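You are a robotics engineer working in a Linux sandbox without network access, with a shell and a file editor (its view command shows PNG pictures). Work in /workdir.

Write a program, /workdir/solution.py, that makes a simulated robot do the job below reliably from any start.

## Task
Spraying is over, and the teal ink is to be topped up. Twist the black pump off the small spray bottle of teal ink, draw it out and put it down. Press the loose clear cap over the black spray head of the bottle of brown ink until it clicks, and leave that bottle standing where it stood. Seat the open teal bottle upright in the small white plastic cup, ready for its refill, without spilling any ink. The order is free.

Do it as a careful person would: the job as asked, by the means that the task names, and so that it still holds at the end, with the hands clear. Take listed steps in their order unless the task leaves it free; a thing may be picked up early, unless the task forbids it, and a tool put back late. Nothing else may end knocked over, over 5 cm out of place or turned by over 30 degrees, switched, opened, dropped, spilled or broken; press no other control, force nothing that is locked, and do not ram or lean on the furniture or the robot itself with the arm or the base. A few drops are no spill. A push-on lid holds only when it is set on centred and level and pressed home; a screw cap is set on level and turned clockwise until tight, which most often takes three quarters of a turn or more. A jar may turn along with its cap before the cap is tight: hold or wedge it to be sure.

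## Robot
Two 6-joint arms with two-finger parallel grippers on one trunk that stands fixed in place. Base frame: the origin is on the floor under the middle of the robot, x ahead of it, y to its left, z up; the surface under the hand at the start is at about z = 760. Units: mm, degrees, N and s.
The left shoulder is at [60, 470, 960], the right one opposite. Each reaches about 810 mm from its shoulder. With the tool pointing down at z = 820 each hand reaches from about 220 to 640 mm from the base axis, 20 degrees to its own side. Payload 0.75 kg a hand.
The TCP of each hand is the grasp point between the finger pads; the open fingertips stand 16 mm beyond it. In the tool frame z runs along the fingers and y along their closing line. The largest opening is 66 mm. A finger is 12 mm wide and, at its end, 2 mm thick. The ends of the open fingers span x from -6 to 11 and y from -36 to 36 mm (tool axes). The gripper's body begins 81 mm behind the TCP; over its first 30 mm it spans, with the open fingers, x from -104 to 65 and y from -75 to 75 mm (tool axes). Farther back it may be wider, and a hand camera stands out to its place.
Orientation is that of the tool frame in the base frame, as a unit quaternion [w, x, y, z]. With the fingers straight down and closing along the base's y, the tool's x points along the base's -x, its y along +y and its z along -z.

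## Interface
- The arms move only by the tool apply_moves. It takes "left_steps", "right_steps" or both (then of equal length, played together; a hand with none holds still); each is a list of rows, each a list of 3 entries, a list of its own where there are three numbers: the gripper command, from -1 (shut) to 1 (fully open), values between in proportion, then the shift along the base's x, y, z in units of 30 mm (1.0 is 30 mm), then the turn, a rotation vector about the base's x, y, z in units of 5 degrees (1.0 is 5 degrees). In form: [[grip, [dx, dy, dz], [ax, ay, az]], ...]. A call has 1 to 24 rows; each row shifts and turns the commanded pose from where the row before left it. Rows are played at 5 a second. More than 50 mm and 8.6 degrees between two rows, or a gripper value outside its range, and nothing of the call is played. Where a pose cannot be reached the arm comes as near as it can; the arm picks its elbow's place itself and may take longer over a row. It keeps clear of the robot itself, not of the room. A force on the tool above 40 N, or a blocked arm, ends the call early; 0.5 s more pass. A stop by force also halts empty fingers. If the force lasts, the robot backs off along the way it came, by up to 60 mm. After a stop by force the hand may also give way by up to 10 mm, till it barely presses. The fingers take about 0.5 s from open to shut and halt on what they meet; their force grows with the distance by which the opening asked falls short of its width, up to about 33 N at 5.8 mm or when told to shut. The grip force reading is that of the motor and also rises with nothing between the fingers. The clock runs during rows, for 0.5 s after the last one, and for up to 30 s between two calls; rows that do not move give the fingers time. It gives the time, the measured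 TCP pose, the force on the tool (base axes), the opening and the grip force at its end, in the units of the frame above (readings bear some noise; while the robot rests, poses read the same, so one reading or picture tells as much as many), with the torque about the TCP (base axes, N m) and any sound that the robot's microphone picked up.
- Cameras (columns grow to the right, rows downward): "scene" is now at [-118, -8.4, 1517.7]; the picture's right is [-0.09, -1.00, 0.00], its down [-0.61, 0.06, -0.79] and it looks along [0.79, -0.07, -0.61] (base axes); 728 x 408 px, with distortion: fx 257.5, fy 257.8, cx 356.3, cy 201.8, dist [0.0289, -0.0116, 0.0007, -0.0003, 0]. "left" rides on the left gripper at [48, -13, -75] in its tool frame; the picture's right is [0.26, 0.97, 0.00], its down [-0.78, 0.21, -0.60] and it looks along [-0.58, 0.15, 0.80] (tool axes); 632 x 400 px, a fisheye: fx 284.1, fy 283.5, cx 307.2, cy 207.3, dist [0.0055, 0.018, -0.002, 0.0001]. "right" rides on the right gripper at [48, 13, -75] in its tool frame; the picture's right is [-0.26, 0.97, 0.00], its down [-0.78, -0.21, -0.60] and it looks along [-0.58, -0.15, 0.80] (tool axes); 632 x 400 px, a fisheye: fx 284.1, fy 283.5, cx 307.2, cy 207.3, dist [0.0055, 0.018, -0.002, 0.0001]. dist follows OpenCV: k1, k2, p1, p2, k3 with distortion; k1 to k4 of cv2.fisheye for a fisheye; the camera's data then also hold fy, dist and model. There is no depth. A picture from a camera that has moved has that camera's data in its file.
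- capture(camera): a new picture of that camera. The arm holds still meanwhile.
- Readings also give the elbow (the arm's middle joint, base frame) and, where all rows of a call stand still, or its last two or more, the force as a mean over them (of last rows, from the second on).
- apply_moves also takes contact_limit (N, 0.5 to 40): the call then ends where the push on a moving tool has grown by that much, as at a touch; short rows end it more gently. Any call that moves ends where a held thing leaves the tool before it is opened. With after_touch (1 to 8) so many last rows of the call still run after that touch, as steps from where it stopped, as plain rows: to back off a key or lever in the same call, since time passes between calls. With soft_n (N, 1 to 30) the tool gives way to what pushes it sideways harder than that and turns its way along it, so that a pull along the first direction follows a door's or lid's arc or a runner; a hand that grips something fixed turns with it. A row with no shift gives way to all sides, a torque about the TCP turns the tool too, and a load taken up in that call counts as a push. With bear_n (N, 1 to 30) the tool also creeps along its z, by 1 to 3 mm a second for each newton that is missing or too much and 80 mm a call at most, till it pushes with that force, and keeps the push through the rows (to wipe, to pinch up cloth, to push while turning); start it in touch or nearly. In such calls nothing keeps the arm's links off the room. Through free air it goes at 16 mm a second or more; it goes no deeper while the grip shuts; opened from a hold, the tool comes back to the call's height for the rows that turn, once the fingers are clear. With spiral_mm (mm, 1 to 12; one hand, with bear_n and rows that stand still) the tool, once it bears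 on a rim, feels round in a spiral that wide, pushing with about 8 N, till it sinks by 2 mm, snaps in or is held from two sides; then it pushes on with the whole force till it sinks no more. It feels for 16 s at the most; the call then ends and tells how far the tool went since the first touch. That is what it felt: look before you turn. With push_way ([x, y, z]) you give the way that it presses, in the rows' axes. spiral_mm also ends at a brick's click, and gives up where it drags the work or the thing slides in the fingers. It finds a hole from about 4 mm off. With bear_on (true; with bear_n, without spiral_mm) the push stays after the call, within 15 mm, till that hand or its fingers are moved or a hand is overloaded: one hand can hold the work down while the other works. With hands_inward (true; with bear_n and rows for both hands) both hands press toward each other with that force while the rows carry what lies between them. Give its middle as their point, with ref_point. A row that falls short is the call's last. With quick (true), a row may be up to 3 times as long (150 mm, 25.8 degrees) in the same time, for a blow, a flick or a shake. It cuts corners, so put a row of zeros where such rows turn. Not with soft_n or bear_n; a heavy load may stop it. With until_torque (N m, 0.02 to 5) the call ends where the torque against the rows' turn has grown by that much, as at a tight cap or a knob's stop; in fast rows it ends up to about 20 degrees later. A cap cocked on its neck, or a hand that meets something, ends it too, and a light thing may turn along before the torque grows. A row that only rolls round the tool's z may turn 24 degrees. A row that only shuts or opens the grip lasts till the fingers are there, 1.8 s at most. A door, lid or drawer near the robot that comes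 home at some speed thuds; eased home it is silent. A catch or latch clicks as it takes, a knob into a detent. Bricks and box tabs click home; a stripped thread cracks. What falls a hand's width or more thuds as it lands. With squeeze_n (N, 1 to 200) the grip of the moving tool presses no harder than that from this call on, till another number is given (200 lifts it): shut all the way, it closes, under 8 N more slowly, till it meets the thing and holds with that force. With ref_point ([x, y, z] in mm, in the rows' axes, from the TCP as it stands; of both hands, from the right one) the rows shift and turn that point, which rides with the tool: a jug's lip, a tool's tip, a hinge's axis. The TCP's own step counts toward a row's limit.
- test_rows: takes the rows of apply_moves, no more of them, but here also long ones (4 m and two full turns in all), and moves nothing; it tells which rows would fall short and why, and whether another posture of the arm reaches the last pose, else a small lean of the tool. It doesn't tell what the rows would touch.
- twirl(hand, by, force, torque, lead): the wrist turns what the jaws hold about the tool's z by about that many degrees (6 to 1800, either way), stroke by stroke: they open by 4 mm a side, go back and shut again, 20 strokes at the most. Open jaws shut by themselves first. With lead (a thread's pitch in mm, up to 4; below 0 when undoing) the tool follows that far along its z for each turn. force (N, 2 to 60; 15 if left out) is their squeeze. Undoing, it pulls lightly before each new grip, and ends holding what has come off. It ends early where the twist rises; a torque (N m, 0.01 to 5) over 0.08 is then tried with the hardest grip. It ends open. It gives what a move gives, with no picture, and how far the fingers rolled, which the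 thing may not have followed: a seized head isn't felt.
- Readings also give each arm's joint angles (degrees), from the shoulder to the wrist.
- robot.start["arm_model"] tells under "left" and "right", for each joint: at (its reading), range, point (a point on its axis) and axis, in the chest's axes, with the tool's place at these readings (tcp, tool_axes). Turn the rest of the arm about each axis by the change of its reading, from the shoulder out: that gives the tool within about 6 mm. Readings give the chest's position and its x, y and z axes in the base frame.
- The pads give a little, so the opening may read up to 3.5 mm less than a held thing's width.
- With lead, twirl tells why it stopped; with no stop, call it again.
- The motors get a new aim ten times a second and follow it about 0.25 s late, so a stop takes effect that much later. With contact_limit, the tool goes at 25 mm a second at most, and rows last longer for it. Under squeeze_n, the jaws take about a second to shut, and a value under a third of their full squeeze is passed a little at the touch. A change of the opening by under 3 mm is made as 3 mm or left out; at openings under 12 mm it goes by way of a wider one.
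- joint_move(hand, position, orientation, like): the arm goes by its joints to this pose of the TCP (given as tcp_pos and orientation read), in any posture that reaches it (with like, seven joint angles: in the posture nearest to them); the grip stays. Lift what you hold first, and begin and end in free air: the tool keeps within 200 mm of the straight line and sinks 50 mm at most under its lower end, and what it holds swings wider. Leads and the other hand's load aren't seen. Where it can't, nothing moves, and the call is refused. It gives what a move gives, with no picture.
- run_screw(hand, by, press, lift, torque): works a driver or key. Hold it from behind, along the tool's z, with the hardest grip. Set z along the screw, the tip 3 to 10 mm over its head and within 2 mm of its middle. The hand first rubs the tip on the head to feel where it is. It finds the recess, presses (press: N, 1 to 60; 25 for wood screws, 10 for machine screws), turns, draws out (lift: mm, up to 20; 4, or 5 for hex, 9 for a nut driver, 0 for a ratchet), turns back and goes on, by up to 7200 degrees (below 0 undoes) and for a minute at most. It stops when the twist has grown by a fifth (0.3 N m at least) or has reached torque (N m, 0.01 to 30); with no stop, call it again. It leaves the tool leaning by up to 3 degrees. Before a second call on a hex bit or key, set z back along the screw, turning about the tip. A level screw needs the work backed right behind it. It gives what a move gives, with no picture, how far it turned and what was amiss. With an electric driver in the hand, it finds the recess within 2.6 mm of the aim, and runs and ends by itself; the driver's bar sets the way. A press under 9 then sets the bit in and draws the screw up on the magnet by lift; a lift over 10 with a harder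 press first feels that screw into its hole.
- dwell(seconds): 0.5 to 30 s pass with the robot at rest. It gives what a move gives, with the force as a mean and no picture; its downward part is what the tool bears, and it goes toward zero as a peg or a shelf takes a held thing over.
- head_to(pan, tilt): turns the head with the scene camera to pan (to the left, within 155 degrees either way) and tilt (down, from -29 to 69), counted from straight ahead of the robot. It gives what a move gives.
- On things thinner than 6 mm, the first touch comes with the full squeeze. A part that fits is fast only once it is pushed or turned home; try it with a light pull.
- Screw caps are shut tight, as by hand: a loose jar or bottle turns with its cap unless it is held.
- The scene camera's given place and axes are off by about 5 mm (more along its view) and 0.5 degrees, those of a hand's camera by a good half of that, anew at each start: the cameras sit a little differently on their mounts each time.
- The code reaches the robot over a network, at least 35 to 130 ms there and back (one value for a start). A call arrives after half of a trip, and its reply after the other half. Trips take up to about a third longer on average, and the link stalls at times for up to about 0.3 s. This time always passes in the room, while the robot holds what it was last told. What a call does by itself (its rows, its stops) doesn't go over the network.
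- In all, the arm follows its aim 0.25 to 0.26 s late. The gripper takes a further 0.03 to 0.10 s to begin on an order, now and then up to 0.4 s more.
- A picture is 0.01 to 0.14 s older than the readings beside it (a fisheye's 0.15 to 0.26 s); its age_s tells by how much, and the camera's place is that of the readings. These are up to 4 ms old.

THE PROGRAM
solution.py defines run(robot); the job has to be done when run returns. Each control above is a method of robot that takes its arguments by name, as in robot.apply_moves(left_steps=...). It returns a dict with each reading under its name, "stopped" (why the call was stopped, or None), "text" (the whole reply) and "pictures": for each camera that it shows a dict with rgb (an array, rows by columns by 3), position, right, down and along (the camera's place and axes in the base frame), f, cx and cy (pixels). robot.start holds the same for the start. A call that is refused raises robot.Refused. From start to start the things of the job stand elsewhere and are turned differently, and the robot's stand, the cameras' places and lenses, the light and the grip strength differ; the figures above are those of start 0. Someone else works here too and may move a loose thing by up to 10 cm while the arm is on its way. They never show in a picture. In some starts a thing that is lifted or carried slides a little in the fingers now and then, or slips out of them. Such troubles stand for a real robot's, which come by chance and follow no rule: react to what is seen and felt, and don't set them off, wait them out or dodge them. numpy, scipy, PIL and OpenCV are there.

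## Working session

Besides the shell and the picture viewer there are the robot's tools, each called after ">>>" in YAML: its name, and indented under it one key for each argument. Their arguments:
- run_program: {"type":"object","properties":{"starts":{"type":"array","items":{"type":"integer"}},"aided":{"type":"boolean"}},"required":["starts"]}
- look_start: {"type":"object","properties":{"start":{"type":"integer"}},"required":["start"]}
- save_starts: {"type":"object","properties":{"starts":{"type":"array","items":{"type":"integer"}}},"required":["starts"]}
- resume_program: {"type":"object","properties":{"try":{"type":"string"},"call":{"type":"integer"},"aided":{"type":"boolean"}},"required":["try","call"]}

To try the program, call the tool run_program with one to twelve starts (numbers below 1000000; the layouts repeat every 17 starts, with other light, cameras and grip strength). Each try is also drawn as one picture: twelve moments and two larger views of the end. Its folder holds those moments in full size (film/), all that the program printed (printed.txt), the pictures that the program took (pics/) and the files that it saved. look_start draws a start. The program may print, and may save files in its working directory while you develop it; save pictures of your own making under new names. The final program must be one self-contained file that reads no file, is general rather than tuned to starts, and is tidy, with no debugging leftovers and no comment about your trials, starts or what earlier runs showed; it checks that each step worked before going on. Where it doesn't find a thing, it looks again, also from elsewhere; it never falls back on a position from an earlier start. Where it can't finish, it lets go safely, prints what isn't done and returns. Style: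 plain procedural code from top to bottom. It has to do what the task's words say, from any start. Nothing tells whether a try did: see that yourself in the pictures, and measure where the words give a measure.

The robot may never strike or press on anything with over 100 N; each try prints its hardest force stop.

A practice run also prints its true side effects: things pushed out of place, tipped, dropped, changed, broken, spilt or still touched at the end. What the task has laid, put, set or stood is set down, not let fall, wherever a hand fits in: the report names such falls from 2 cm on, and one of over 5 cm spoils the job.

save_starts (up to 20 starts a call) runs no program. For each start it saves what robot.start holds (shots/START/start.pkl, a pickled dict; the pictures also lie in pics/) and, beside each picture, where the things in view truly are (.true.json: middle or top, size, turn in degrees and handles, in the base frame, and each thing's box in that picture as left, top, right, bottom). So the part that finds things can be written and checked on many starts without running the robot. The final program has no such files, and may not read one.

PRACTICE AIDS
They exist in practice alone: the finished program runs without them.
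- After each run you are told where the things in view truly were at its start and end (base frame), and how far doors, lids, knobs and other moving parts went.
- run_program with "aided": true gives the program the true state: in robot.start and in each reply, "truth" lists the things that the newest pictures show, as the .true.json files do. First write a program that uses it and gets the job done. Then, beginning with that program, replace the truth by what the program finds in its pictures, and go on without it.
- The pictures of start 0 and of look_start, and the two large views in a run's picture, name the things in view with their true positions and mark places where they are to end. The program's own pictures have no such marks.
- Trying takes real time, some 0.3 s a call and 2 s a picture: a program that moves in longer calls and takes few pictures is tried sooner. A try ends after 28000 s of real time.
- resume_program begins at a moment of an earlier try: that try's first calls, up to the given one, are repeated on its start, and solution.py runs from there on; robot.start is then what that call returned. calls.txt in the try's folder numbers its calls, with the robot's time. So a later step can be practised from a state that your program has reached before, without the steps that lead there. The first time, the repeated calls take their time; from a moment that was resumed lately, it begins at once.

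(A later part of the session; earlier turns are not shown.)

```bash
cd /workdir && ls -la . src dev runs && cat src/10_head.py src/20_kin.py
```

```text
.:
total 56
drwxr-xr-x  8 agent agent  4096 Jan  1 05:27 .
drwxr-xr-x 22 root  root   4096 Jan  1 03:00 ..
drwxr-xr-x  2 agent agent  4096 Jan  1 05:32 dev
drwxr-xr-x  2 agent agent  4096 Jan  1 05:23 pics
drwxr-xr-x 11 agent agent  4096 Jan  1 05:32 runs
drwxr-xr-x 19 agent agent  4096 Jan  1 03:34 shots
-rw-r--r--  1 agent agent 21164 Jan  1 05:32 solution.py
drwxr-xr-x  2 agent agent  4096 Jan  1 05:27 src
drwxr-xr-x  3 agent agent  4096 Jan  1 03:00 start0

dev:
total 64
drwxr-xr-x 2 agent agent 4096 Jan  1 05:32 .
drwxr-xr-x 8 agent agent 4096 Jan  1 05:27 ..
-rw-r--r-- 1 agent agent 3824 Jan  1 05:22 ba.py
-rw-r--r-- 1 agent agent 4132 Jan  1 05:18 base.py
-rw-r--r-- 1 agent agent 1892 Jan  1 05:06 e1.py
-rw-r--r-- 1 agent agent 1370 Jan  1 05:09 e2.py
-rw-r--r-- 1 agent agent 1485 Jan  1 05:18 e3.py
-rw-r--r-- 1 agent agent 1065 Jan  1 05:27 e4.py
-rw-r--r-- 1 agent agent  416 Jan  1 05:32 e5.py
-rw-r--r-- 1 agent agent 2308 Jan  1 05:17 fitkin.py
-rw-r--r-- 1 agent agent 2316 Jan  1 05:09 geo.py
-rw-r--r-- 1 agent agent  779 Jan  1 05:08 sheet.py
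-rw-r--r-- 1 agent agent 1733 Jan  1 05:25 stiff.py
-rw-r--r-- 1 agent agent 1253 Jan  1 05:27 tap.py
-rw-r--r-- 1 agent agent 1265 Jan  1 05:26 tips.py

runs:
total 44
drwxr-xr-x 11 agent agent 4096 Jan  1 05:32 .
drwxr-xr-x  8 agent agent 4096 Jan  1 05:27 ..
drwxr-xr-x  4 agent agent 4096 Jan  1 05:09 002_start0
drwxr-xr-x  4 agent agent 4096 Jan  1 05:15 003_start0
drwxr-xr-x  4 agent agent 4096 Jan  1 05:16 003_start8
drwxr-xr-x  4 agent agent 4096 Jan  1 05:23 004_start2
drwxr-xr-x  4 agent agent 4096 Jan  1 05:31 005_start0
drwxr-xr-x  4 agent agent 4096 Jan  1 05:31 005_start3
drwxr-xr-x  4 agent agent 4096 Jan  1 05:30 005_start5
drwxr-xr-x  4 agent agent 4096 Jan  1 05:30 005_start6
drwxr-xr-x  4 agent agent 4096 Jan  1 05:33 006_start2

src:
total 36
drwxr-xr-x 2 agent agent 4096 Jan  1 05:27 .
drwxr-xr-x 8 agent agent 4096 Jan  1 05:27 ..
-rw-r--r-- 1 agent agent 1206 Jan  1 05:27 10_head.py
-rw-r--r-- 1 agent agent 8696 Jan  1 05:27 20_kin.py
-rw-r--r-- 1 agent agent 9593 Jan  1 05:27 30_cam.py
"""Cap the brown ink mister, take the pump off the teal one and seat it in the white cup.

The joints read some degrees off, so the program first calibrates both arms and all
cameras on the print of the table. From then on it plans in true base coordinates,
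measures each thing again just before it touches it, and looks at what the fingers hold.
Units are mm, degrees, N and s.
"""
import itertools

import cv2
import numpy as np
from scipy.optimize import least_squares
from scipy.spatial.transform import Rotation

TABLE = 760.0
UP = np.array([0.0, 0.0, 1.0])
HANDS = ("left", "right")
OTHER = {"left": "right", "right": "left"}
SIDE = {"left": 1.0, "right": -1.0}
SHOULDER = {"left": np.array([60.0, 470.0, 960.0]), "right": np.array([60.0, -470.0, 960.0])}
PLATFORM_FRONT, PLATFORM_TOP = 182.0, 835.0

# The six joints that move, and by how much a command has to lead each of them
# to drag it through its friction backward and forward.
JOINTS = [0, 1, 3, 4, 5, 6]
LEAD = np.array([[-0.19, -2.5, -0.92, -0.25, -0.33, -0.3], [0.19, -0.15, 0.05, 0.25, 0.33, 0.3]])
FULL_OPENING = 66.0
FINGERTIP = np.array([8.6, 33.0, 15.5])

state = {}


class Failure(Exception):
    """A step could not be done."""


# ---------------------------------------------------------------- geometry and arm model

def unit(v):
    return v / (np.linalg.norm(v, axis=-1, keepdims=True) + 1e-12)


def turn(rotvec):
    """Rotation matrix of a rotation vector in degrees."""
    return cv2.Rodrigues(np.radians(np.asarray(rotvec, float)))[0]


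def turn_between(start, end):
    return np.degrees(Rotation.from_matrix(end @ start.T).as_rotvec())


def angle_between(a, b):
    return np.degrees(np.arccos(np.clip(unit(a) @ unit(b), -1, 1)))


def square_up(axes):
    u, _, v = np.linalg.svd(axes)
    return u @ v


def bearing(hand, point):
    return np.degrees(np.arctan2(point[1] - SHOULDER[hand][1], point[0] - SHOULDER[hand][0]))


def tool_axes(yaw, tilt=0.0, roll=0.0):
    """Fingers down, leaned by tilt toward the direction yaw, and rolled about themselves."""
    return turn([0, 0, yaw]) @ turn([0, -tilt, 0]) @ np.diag([-1.0, 1.0, -1.0]) @ turn([0, 0, roll])


def forward(hand, q):
    """Tool position, tool axes and Jacobian (per radian) for six joint angles."""
    model = state["model"][hand]
    axes, shift, directions, points = np.eye(3), np.array([0.0, 0.0, SHOULDER[hand][2]]), [], []
    for axis, point, change in zip(model["axis"], model["point"], q - model["at"]):
        directions.append(axes @ axis)
        points.append(axes @ point + shift)
        step = turn(axis * change)
        shift = shift + axes @ (point - step @ point)
        axes = axes @ step
    position = axes @ model["tcp"] + shift
    jacobian = np.vstack([np.cross(directions, position - np.array(points)).T, np.array(directions).T])
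    return position, axes @ model["axes"], jacobian


def true_pose(hand, q):
    return forward(hand, q + state["offset"][hand])[:2]


def inverse(hand, position, axes, q):
    """Motor angles near q that truly put the tool at this pose, or None."""
    q = np.array(q, float)
    weight = np.array([1, 1, 1, 200, 200, 200.0])
    for _ in range(40):
        now, now_axes, jacobian = forward(hand, q + state["offset"][hand])
        error = np.r_[position - now, np.radians(turn_between(now_axes, axes))] * weight
        if np.linalg.norm(error) < 0.03:
            return q
        jacobian = jacobian * weight[:, None]
        step = np.degrees(np.linalg.solve(jacobian.T @ jacobian + 4 * np.eye(6), jacobian.T @ error))
        q += step * min(1.0, 25 / np.abs(step).max())
    return None


# ---------------------------------------------------------------- readings and motion

def begin(robot):
    state.clear()
    state.update(robot=robot, reply=robot.start, model={}, offset={}, command={}, grip={}, mount={},
                 camera_fix={name: np.zeros(6) for name in HANDS + ("scene",)}, things={}, held={})
    for hand in HANDS:
        given = robot.start["arm_model"][hand]
        state["model"][hand] = {
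            "axis": unit(np.array(given["axis"], float)[JOINTS]), "point": np.array(given["point"], float)[JOINTS],
            "at": np.array(given["at"], float)[JOINTS], "range": np.array(given["range"], float)[JOINTS],
            "tcp": np.array(given["tcp"], float), "axes": square_up(np.array(given["tool_axes"], float).T)}
        state["offset"][hand] = np.zeros(6)
        state["grip"][hand] = 1.0
        position, axes, _ = forward(hand, angles(hand))
        state["command"][hand] = (position, axes)
        place, view_axes = given_place(robot.start["pictures"][hand])
        state["mount"][hand] = (axes.T @ (place - position), axes.T @ view_axes)


def call(control, **arguments):
    reply = getattr(state["robot"], control)(**arguments)
    if "left_tcp_pos" in reply:
        state["reply"] = reply
    return reply


def angles(hand):
    """Motor angles, refined by the finer reading of the tool's position."""
    q = np.array(state["reply"][hand + "_joint angles"], float)[JOINTS]
    position, _, jacobian = forward(hand, q)
    jacobian = np.radians(jacobian[:3])
    error = np.array(state["reply"][hand + "_tcp_pos"]) - position
    return q + jacobian.T @ np.linalg.solve(jacobian @ jacobian.T + 25 * np.eye(3), error)


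def pose(hand):
    return true_pose(hand, angles(hand))


def opening(hand):
    return float(state["reply"][hand + "_grip_width"])


def travel(hand, q):
    """Swing the arm by its joints through free air."""
    position, axes, _ = forward(hand, q)
    x, y, z, w = Rotation.from_matrix(axes).as_quat()
    reply = call("joint_move", hand=hand, position=position.tolist(), orientation=[w, x, y, z],
                 like=np.insert(q, 2, 0.0).tolist())
    state["command"][hand] = (position, axes)
    if reply["stopped"]:
        after_stop(hand, reply)
    return reply


def after_stop(hand, reply):
    state["command"][hand] = forward(hand, angles(hand) + LEAD.mean(0))[:2]
    print("The %s hand was stopped: %s" % (hand, reply["stopped"]))


def play(hand, commands, **options):
    """Send commanded joint angles, one set a row. Returns the last reply."""
    position, axes = state["command"][hand]
    rows = []
    for q in commands:
        goal, goal_axes, _ = forward(hand, q)
        shift, rotation = goal - position, turn_between(axes, goal_axes)
        parts = int(max(np.linalg.norm(shift) / 48, np.linalg.norm(rotation) / 8.4)) + 1
        rows += [[state["grip"][hand], (shift / parts / 30).tolist(), (rotation / parts / 5).tolist()]] * parts
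        position, axes = goal, goal_axes
    state["command"][hand] = (position, axes)
    for first in range(0, len(rows), 24):
        reply = call("apply_moves", **{hand + "_steps": rows[first:first + 24]}, **options)
        if reply["stopped"]:
            after_stop(hand, reply)
            break
    return reply


def follow(hand, path, edges=LEAD):
    """Follow motor angles, leading each joint through its friction, and end with no preload."""
    last, lead, commands = angles(hand), LEAD.mean(0), []
    for q in path:
        lead = np.clip(lead + 8 * (q - last) * (LEAD[1] - LEAD[0]), edges[0], edges[1])
        commands.append(q + lead)
        last = q
    return play(hand, commands + commands[-1:] * 3 + [last + LEAD.mean(0)])


def line(hand, position, axes, step=15.0):
    """Motor angles along the straight line from where the tool is to a pose."""
    q = angles(hand)
    start, start_axes = true_pose(hand, q)
    rotation = turn_between(start_axes, axes)
    count = int(max(np.linalg.norm(position - start) / step, np.linalg.norm(rotation) / 6)) + 1
    path = []
    for part in np.arange(1, count + 1) / count:
        q = inverse(hand, start + part * (position - start), turn(part * rotation) @ start_axes, q)
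        if q is None:
            raise Failure("the %s hand cannot reach %s" % (hand, np.round(position)))
        path.append(q)
    return path


def settle(hand, goal, within):
    """Nudge the joints until the tool rests within so many mm of where these angles put it."""
    position, axes = true_pose(hand, goal)
    edges = LEAD.copy()
    for _ in range(6):
        q = angles(hand)
        now, now_axes, jacobian = forward(hand, q + state["offset"][hand])
        miss, lean = np.linalg.norm(position - now), np.linalg.norm(turn_between(now_axes, axes))
        DEBUG("   settle", hand, np.round(position - now, 1), round(lean, 2), np.round(goal - q, 2))
        if miss < within and lean < max(0.7, within / 2):
            break
        aim = np.where(np.abs(goal - q) > [0, 0, 0, 0.35, 0.35, 0.35], goal, q)
        aim[:3] += np.degrees(np.linalg.solve(jacobian[:3, :3], position - true_pose(hand, aim)[0]))
        moves = np.abs(aim - q) > 0.025
        way = (aim > q).astype(int)
        lead = np.where(moves, edges[way, range(6)], LEAD.mean(0))
        if play(hand, [aim + lead] * 3 + [aim + LEAD.mean(0)])["stopped"]:
            break
        edges[way, range(6)] += np.clip(0.8 * moves * (aim - angles(hand)), -0.25, 0.25)


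def move(hand, position, axes=None, step=15.0, within=None):
    """Take the tool straight to a true pose; step is the way per row."""
    path = line(hand, np.asarray(position, float), pose(hand)[1] if axes is None else axes, step)
    reply = follow(hand, path)
    if reply["stopped"]:
        raise Failure("the %s hand was stopped on its way (%s)" % (hand, reply["stopped"]))
    if within:
        settle(hand, path[-1], within)
    return reply


def set_grip(hand, width, squeeze=200):
    """Open to a width, or with width 0 shut with this force. Returns the opening reached."""
    state["grip"][hand] = float(np.clip(2 * width / FULL_OPENING - 1, -1, 1))
    rows = [[state["grip"][hand], [0, 0, 0], [0, 0, 0]]] * (2 if width else 4)
    call("apply_moves", **{hand + "_steps": rows}, squeeze_n=squeeze)
    return opening(hand)
```

```bash
cd /workdir && cat src/30_cam.py dev/tap.py dev/e4.py
```

```text
# ---------------------------------------------------------------- cameras

def given_place(picture):
    axes = np.stack([picture["right"], picture["down"], picture["along"]], 1)
    return np.array(picture["position"], float), square_up(axes)


def snap(camera):
    """A picture with the arm at rest, and all that is needed to tell where it was taken."""
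    picture = call("capture", camera=camera)["pictures"][camera]
    view = {"camera": camera, "picture": picture, "rgb": np.asarray(picture["rgb"]).astype(np.float32)}
    view["grey"] = view["rgb"].mean(2)
    if camera != "scene":
        view["q"], view["opening"] = angles(camera), opening(camera)
    return view


def look(camera):
    if camera != "scene":
        call("dwell", seconds=0.5)
    view = snap(camera)
    view["place"] = camera_place(view, state["offset"], state["camera_fix"])
    return view


def mounted(place, axes, fix):
    return place + axes @ fix[:3], axes @ turn(fix[3:])


def camera_place(view, offsets, fixes):
    """True position and axes of a view's camera under a calibration."""
    camera = view["camera"]
    if camera == "scene":
        return mounted(*given_place(view["picture"]), fixes[camera])
    position, axes, _ = forward(camera, view["q"] + offsets[camera])
    place, view_axes = mounted(*state["mount"][camera], fixes[camera])
    return position + axes @ place, axes @ view_axes


def project(view, points, place=None):
    """Pixels (column, row) of points in the base frame."""
    position, axes = place or view["place"]
    picture = view["picture"]
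    x, y, z = np.moveaxis((points - position) @ axes, -1, 0)
    k = picture["dist"]
    if picture["model"] == "fisheye":
        radius = np.hypot(x, y) + 1e-9
        theta = np.arctan2(radius, z)
        t = theta ** 2
        scale = theta * (1 + t * (k[0] + t * (k[1] + t * (k[2] + t * k[3])))) / radius
        u, v = x * scale, y * scale
    else:
        a, b = x / np.maximum(z, 1e-3), y / np.maximum(z, 1e-3)
        t = np.minimum(a * a + b * b, 3.5)
        scale = 1 + t * (k[0] + t * (k[1] + t * k[4]))
        u = a * scale + 2 * k[2] * a * b + k[3] * (t + 2 * a * a)
        v = b * scale + k[2] * (t + 2 * b * b) + 2 * k[3] * a * b
    return np.stack([picture["f"] * u + picture["cx"] - 0.5, picture["fy"] * v + picture["cy"] - 0.5], -1)


def sample(image, pixels):
    """Interpolated image values at pixels of any shape; 0 outside the image."""
    flat = np.clip(pixels, -9, 9999).reshape(-1, 2).astype(np.float32)
    count = len(flat)
    flat = np.resize(flat, (-(-count // 1024), 1024, 2))
    values = cv2.remap(image, flat, None, cv2.INTER_LINEAR)
    return values.reshape((-1,) + image.shape[2:])[:count].reshape(pixels.shape[:-1] + image.shape[2:])


def table_grid(centre, half, step, height=TABLE):
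    ticks = np.arange(-half, half + step / 2, step)
    x, y = np.meshgrid(centre[0] + ticks, centre[1] + ticks, indexing="ij")
    return np.stack([x, y, np.full_like(x, height)], -1)


# ---------------------------------------------------------------- calibration

PRINT_HEIGHT = TABLE + 1.0
# Postures for the survey: bearing from the work's, then the other joints.
SURVEY = [(0, -2, 88, 0, 85, 0), (14, 22, 66, -25, 80, 45), (-14, 24, 64, 25, 85, -45), (0, 27, 73, 0, 50, 0),
          (12, 5, 104, -35, 50, 50), (-12, 8, 100, 35, 50, -50), (0, 30, 42, 0, 105, 0), (0, 14, 92, 0, 78, 0)]


def table_features(view, centre):
    """Features of the picture as laid flat on the table: their rays, places and descriptors."""
    step = 1.3
    grid = table_grid(centre, 520, step, PRINT_HEIGHT)
    pixels = project(view, grid)
    position, axes = view["place"]
    dark = cv2.morphologyEx((view["grey"] < 0.42 * np.percentile(view["grey"], 75)).astype(np.uint8),
                            cv2.MORPH_OPEN, np.ones((9, 9)))
    clear = 1.0 - cv2.dilate(dark, np.ones((7, 7))).astype(np.float32)
    mask = (sample(clear, pixels) > 0.99) & (unit(grid - position)[..., 2] < -0.27)
    flat = sample(view["grey"], pixels).astype(np.uint8)
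    keys, descriptors = cv2.SIFT_create(900, contrastThreshold=0.03).detectAndCompute(flat, mask.astype(np.uint8))
    places = grid[0, 0] + step * np.array([(key.pt[1] - 0.25, key.pt[0] - 0.25, 0) for key in keys]).reshape(-1, 3)
    return unit((places - position) @ axes), places[:, :2], descriptors


def table_matches(views, centre, gate):
    """Rows of (first view, second view, ray in the first, ray in the second) for shared features."""
    features = [table_features(view, centre) for view in views]
    found = []
    for i, j in itertools.combinations(range(len(views)), 2):
        (rays_a, places_a, words_a), (rays_b, places_b, words_b) = features[i], features[j]
        if min(len(rays_a), len(rays_b)) < 10:
            continue
        pairs = np.array([(m.queryIdx, m.trainIdx) for m, n in cv2.BFMatcher().knnMatch(words_a, words_b, k=2)
                          if m.distance < 0.8 * n.distance], int).reshape(-1, 2)
        pairs = pairs[np.linalg.norm(places_a[pairs[:, 0]] - places_b[pairs[:, 1]], axis=1) < gate]
        if len(pairs) < 9:
            continue
        fitted, fits = cv2.findHomography(places_a[pairs[:, 0]], places_b[pairs[:, 1]], cv2.RANSAC, 2.5)
        if fitted is None or fits.sum() < 9:
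            continue
        pairs = pairs[fits.ravel() > 0]
        found += [np.r_[i, j, rays_a[a], rays_b[b]] for a, b in pairs[::len(pairs) // 30 + 1]]
    return np.array(found).reshape(-1, 8)


def fingertip_pixels(views):
    """Where the two open fingertips show, from views of one hand with changing backgrounds."""
    grey = np.percentile([view["grey"] for view in views], 60, axis=0).astype(np.float32)
    tips = []
    for side in (-1, 1):
        tip = FINGERTIP * [1, side, 1]
        near, behind = project(views[0], np.array([tip, tip + [-2, 3 * side, -10]]), state["mount"][views[0]["camera"]])
        way = unit(near - behind)
        ticks = np.arange(-26, 26, 0.2)
        pixels = near + np.stack(np.meshgrid(ticks, ticks), -1)
        patch = sample(grey, pixels)
        finger = patch < (0.6 * np.percentile(patch, 4) + 0.4 * np.percentile(patch, 70))
        labels = cv2.connectedComponents(finger.astype(np.uint8))[1]
        points = pixels[labels == np.bincount(labels[finger]).argmax()]
        tips.append(points[np.argmax(points @ way)])
    return np.array(tips)


def calibrate(views, centre):
    """Fit the joint offsets and camera mounts so that all views agree on the table's print."""
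    cameras = HANDS + ("scene",)
    own = {hand: [view for view in views if view["camera"] == hand] for hand in HANDS}
    tips = {hand: fingertip_pixels(own[hand]) for hand in HANDS}
    spread = np.r_[[1.0, 0.7, 0.7, 2.5, 2.5, 2.5] * 2, [2, 2, 2, 0.3, 0.3, 0.3] * 2, [4, 4, 6, 0.5, 0.5, 0.5]]

    def unpack(x):
        parts = x.reshape(5, 6)
        return dict(zip(HANDS, parts[:2])), dict(zip(cameras, parts[2:]))

    def residuals(x, matches):
        offsets, fixes = unpack(x)
        positions, axes = map(np.array, zip(*(camera_place(view, offsets, fixes) for view in views)))
        first, second = matches[:, :2].astype(int).T
        errors = []
        for i, j, a, b in ((first, second, matches[:, 2:5], matches[:, 5:]),
                           (second, first, matches[:, 5:], matches[:, 2:5])):
            ray = np.einsum("nij,nj->ni", axes[i], a)
            point = positions[i] + ray * ((PRINT_HEIGHT - positions[i, 2]) / ray[:, 2])[:, None]
            errors.append(280 * (unit(np.einsum("nji,nj->ni", axes[j], point - positions[j])) - b))
        errors = np.hstack(errors)
        errors = 0.2 * errors / (1 + (errors ** 2).sum(1, keepdims=True) / 2) ** 0.3
        tip_errors = [project(own[hand][0], FINGERTIP * [[1, -1, 1], [1, 1, 1]],
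                              mounted(*state["mount"][hand], fixes[hand])) - tips[hand] for hand in HANDS]
        return np.r_[errors.ravel(), TIPW * np.ravel(tip_errors), x / spread]

    x = np.zeros(30)
    for gate in (130, 12):
        matches = table_matches(views, centre, gate)
        fit = least_squares(residuals, x, args=(matches,), x_scale=spread, max_nfev=30)
        x = fit.x
        state["offset"], state["camera_fix"] = unpack(x)
        for view in views:
            view["place"] = camera_place(view, state["offset"], state["camera_fix"])
    counts = {name: sum(views[int(i)]["camera"] == name for i in matches[:, :2].ravel()) for name in cameras}
    DEBUG("calibration", counts, np.round(x.reshape(5, 6), 2), "median", np.median(np.abs(fit.fun[:-38])) / .2, "tips", np.round(fit.fun[-38:-30] / TIPW, 1), np.round([tips[h] for h in HANDS], 1).tolist())
    return counts


def park(hand, away=25.0):
    """Draw the hand up and aside, out of the way of the other arm and the cameras."""
    travel(hand, np.array([state["work_bearing"][hand] - away, -22, 100, 0, 90, 0]))


def survey(centre):
    """Pictures of the work from many postures of both arms."""
    views = []
    for hand in HANDS:
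        state.setdefault("work_bearing", {})[hand] = -SIDE[hand] * bearing(hand, centre)
    for hand in HANDS:
        park(hand)
    offset = centre - given_place(state["robot"].start["pictures"]["scene"])[0]
    call("head_to", pan=float(np.degrees(np.arctan2(offset[1], offset[0]))), tilt=48)
    views.append(look("scene"))
    for hand in HANDS:
        for posture in SURVEY:
            travel(hand, np.array(posture, float) + [state["work_bearing"][hand], 0, 0, 0, 0, 0])
            call("dwell", seconds=0.5)
            views.append(look(hand))
        park(hand)
    return views




# ---- development wrapper
import pickle as _pickle, time as _time
_LOG = []
TRUTH = {}
TIPW = 2.0
def DEBUG(*a):
    np.set_printoptions(precision=2, suppress=True, linewidth=200)
    print("[%.0f #%d]" % (state["reply"].get("clock", 0), len(_LOG)), *a)
def _note(o):
    for t in o.get('truth') or []:
        if 'size' in t and 'centre' in t: TRUTH[t['name']] = t
class _Tap:
    def __init__(s, robot):
        s.r = robot; s.start = robot.start; s.Refused = robot.Refused
        _LOG.append(('start', {}, robot.start)); _note(robot.start)
    def __getattr__(s, n):
        f = getattr(s.r, n)
        def g(**k):
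            o = f(**k); _LOG.append((n, k, o)); _note(o)
            if n != 'capture':
                extra = [l for l in o['text'].split('\n') if l and not l.startswith(('left_', 'right_', 'chest', 'head pan', 'clock', 'left joints', 'right joints'))]
                if extra: DEBUG('  TEXT', n, extra)
            return o
        return g
_run = run
def run(robot):
    try:
        _run(_Tap(robot))
    finally:
        _pickle.dump(_LOG, open('log.pkl', 'wb'))
        _pickle.dump({k: state.get(k) for k in ('offset', 'camera_fix', 'mount', 'things')}, open('state.pkl', 'wb'))
        print('cpu', _time.process_time())
def T(name): return np.array(TRUTH[name]['centre'][:2] + [TABLE])
def run(robot):
    begin(robot)
    names = ['teal ink mister', 'brown ink mister', 'mixing cup', 'brown ink mister clear overcap']
    centre = np.mean([T(n) for n in names[:2]], 0)
    views = survey(centre)
    calibrate(views, centre + [100, 100, 0])
    for hand in HANDS:
        for n in names:
            p = T(n); d = np.linalg.norm((p - SHOULDER[hand])[:2])
            if d > 680: continue
            tilt = np.clip((d - 520) / 4, 0, 35)
            h = {'mixing cup': 55, 'brown ink mister clear overcap': 31}.get(n, 112)
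            axes = tool_axes(bearing(hand, p), tilt)
            q = inverse(hand, p + [0, 0, 200], axes, [-SIDE[hand] * bearing(hand, p), 20, 80, 0, 70, 0])
            if q is None: continue
            travel(hand, q); look(hand)
            move(hand, p + [0, 0, h + 50], axes, within=0.6); look(hand)
            move(hand, p + [2, 1, h + 30], axes, within=0.6); look(hand)
            move(hand, p + [0, 0, 200], axes)
        park(hand)
    look('scene')
```

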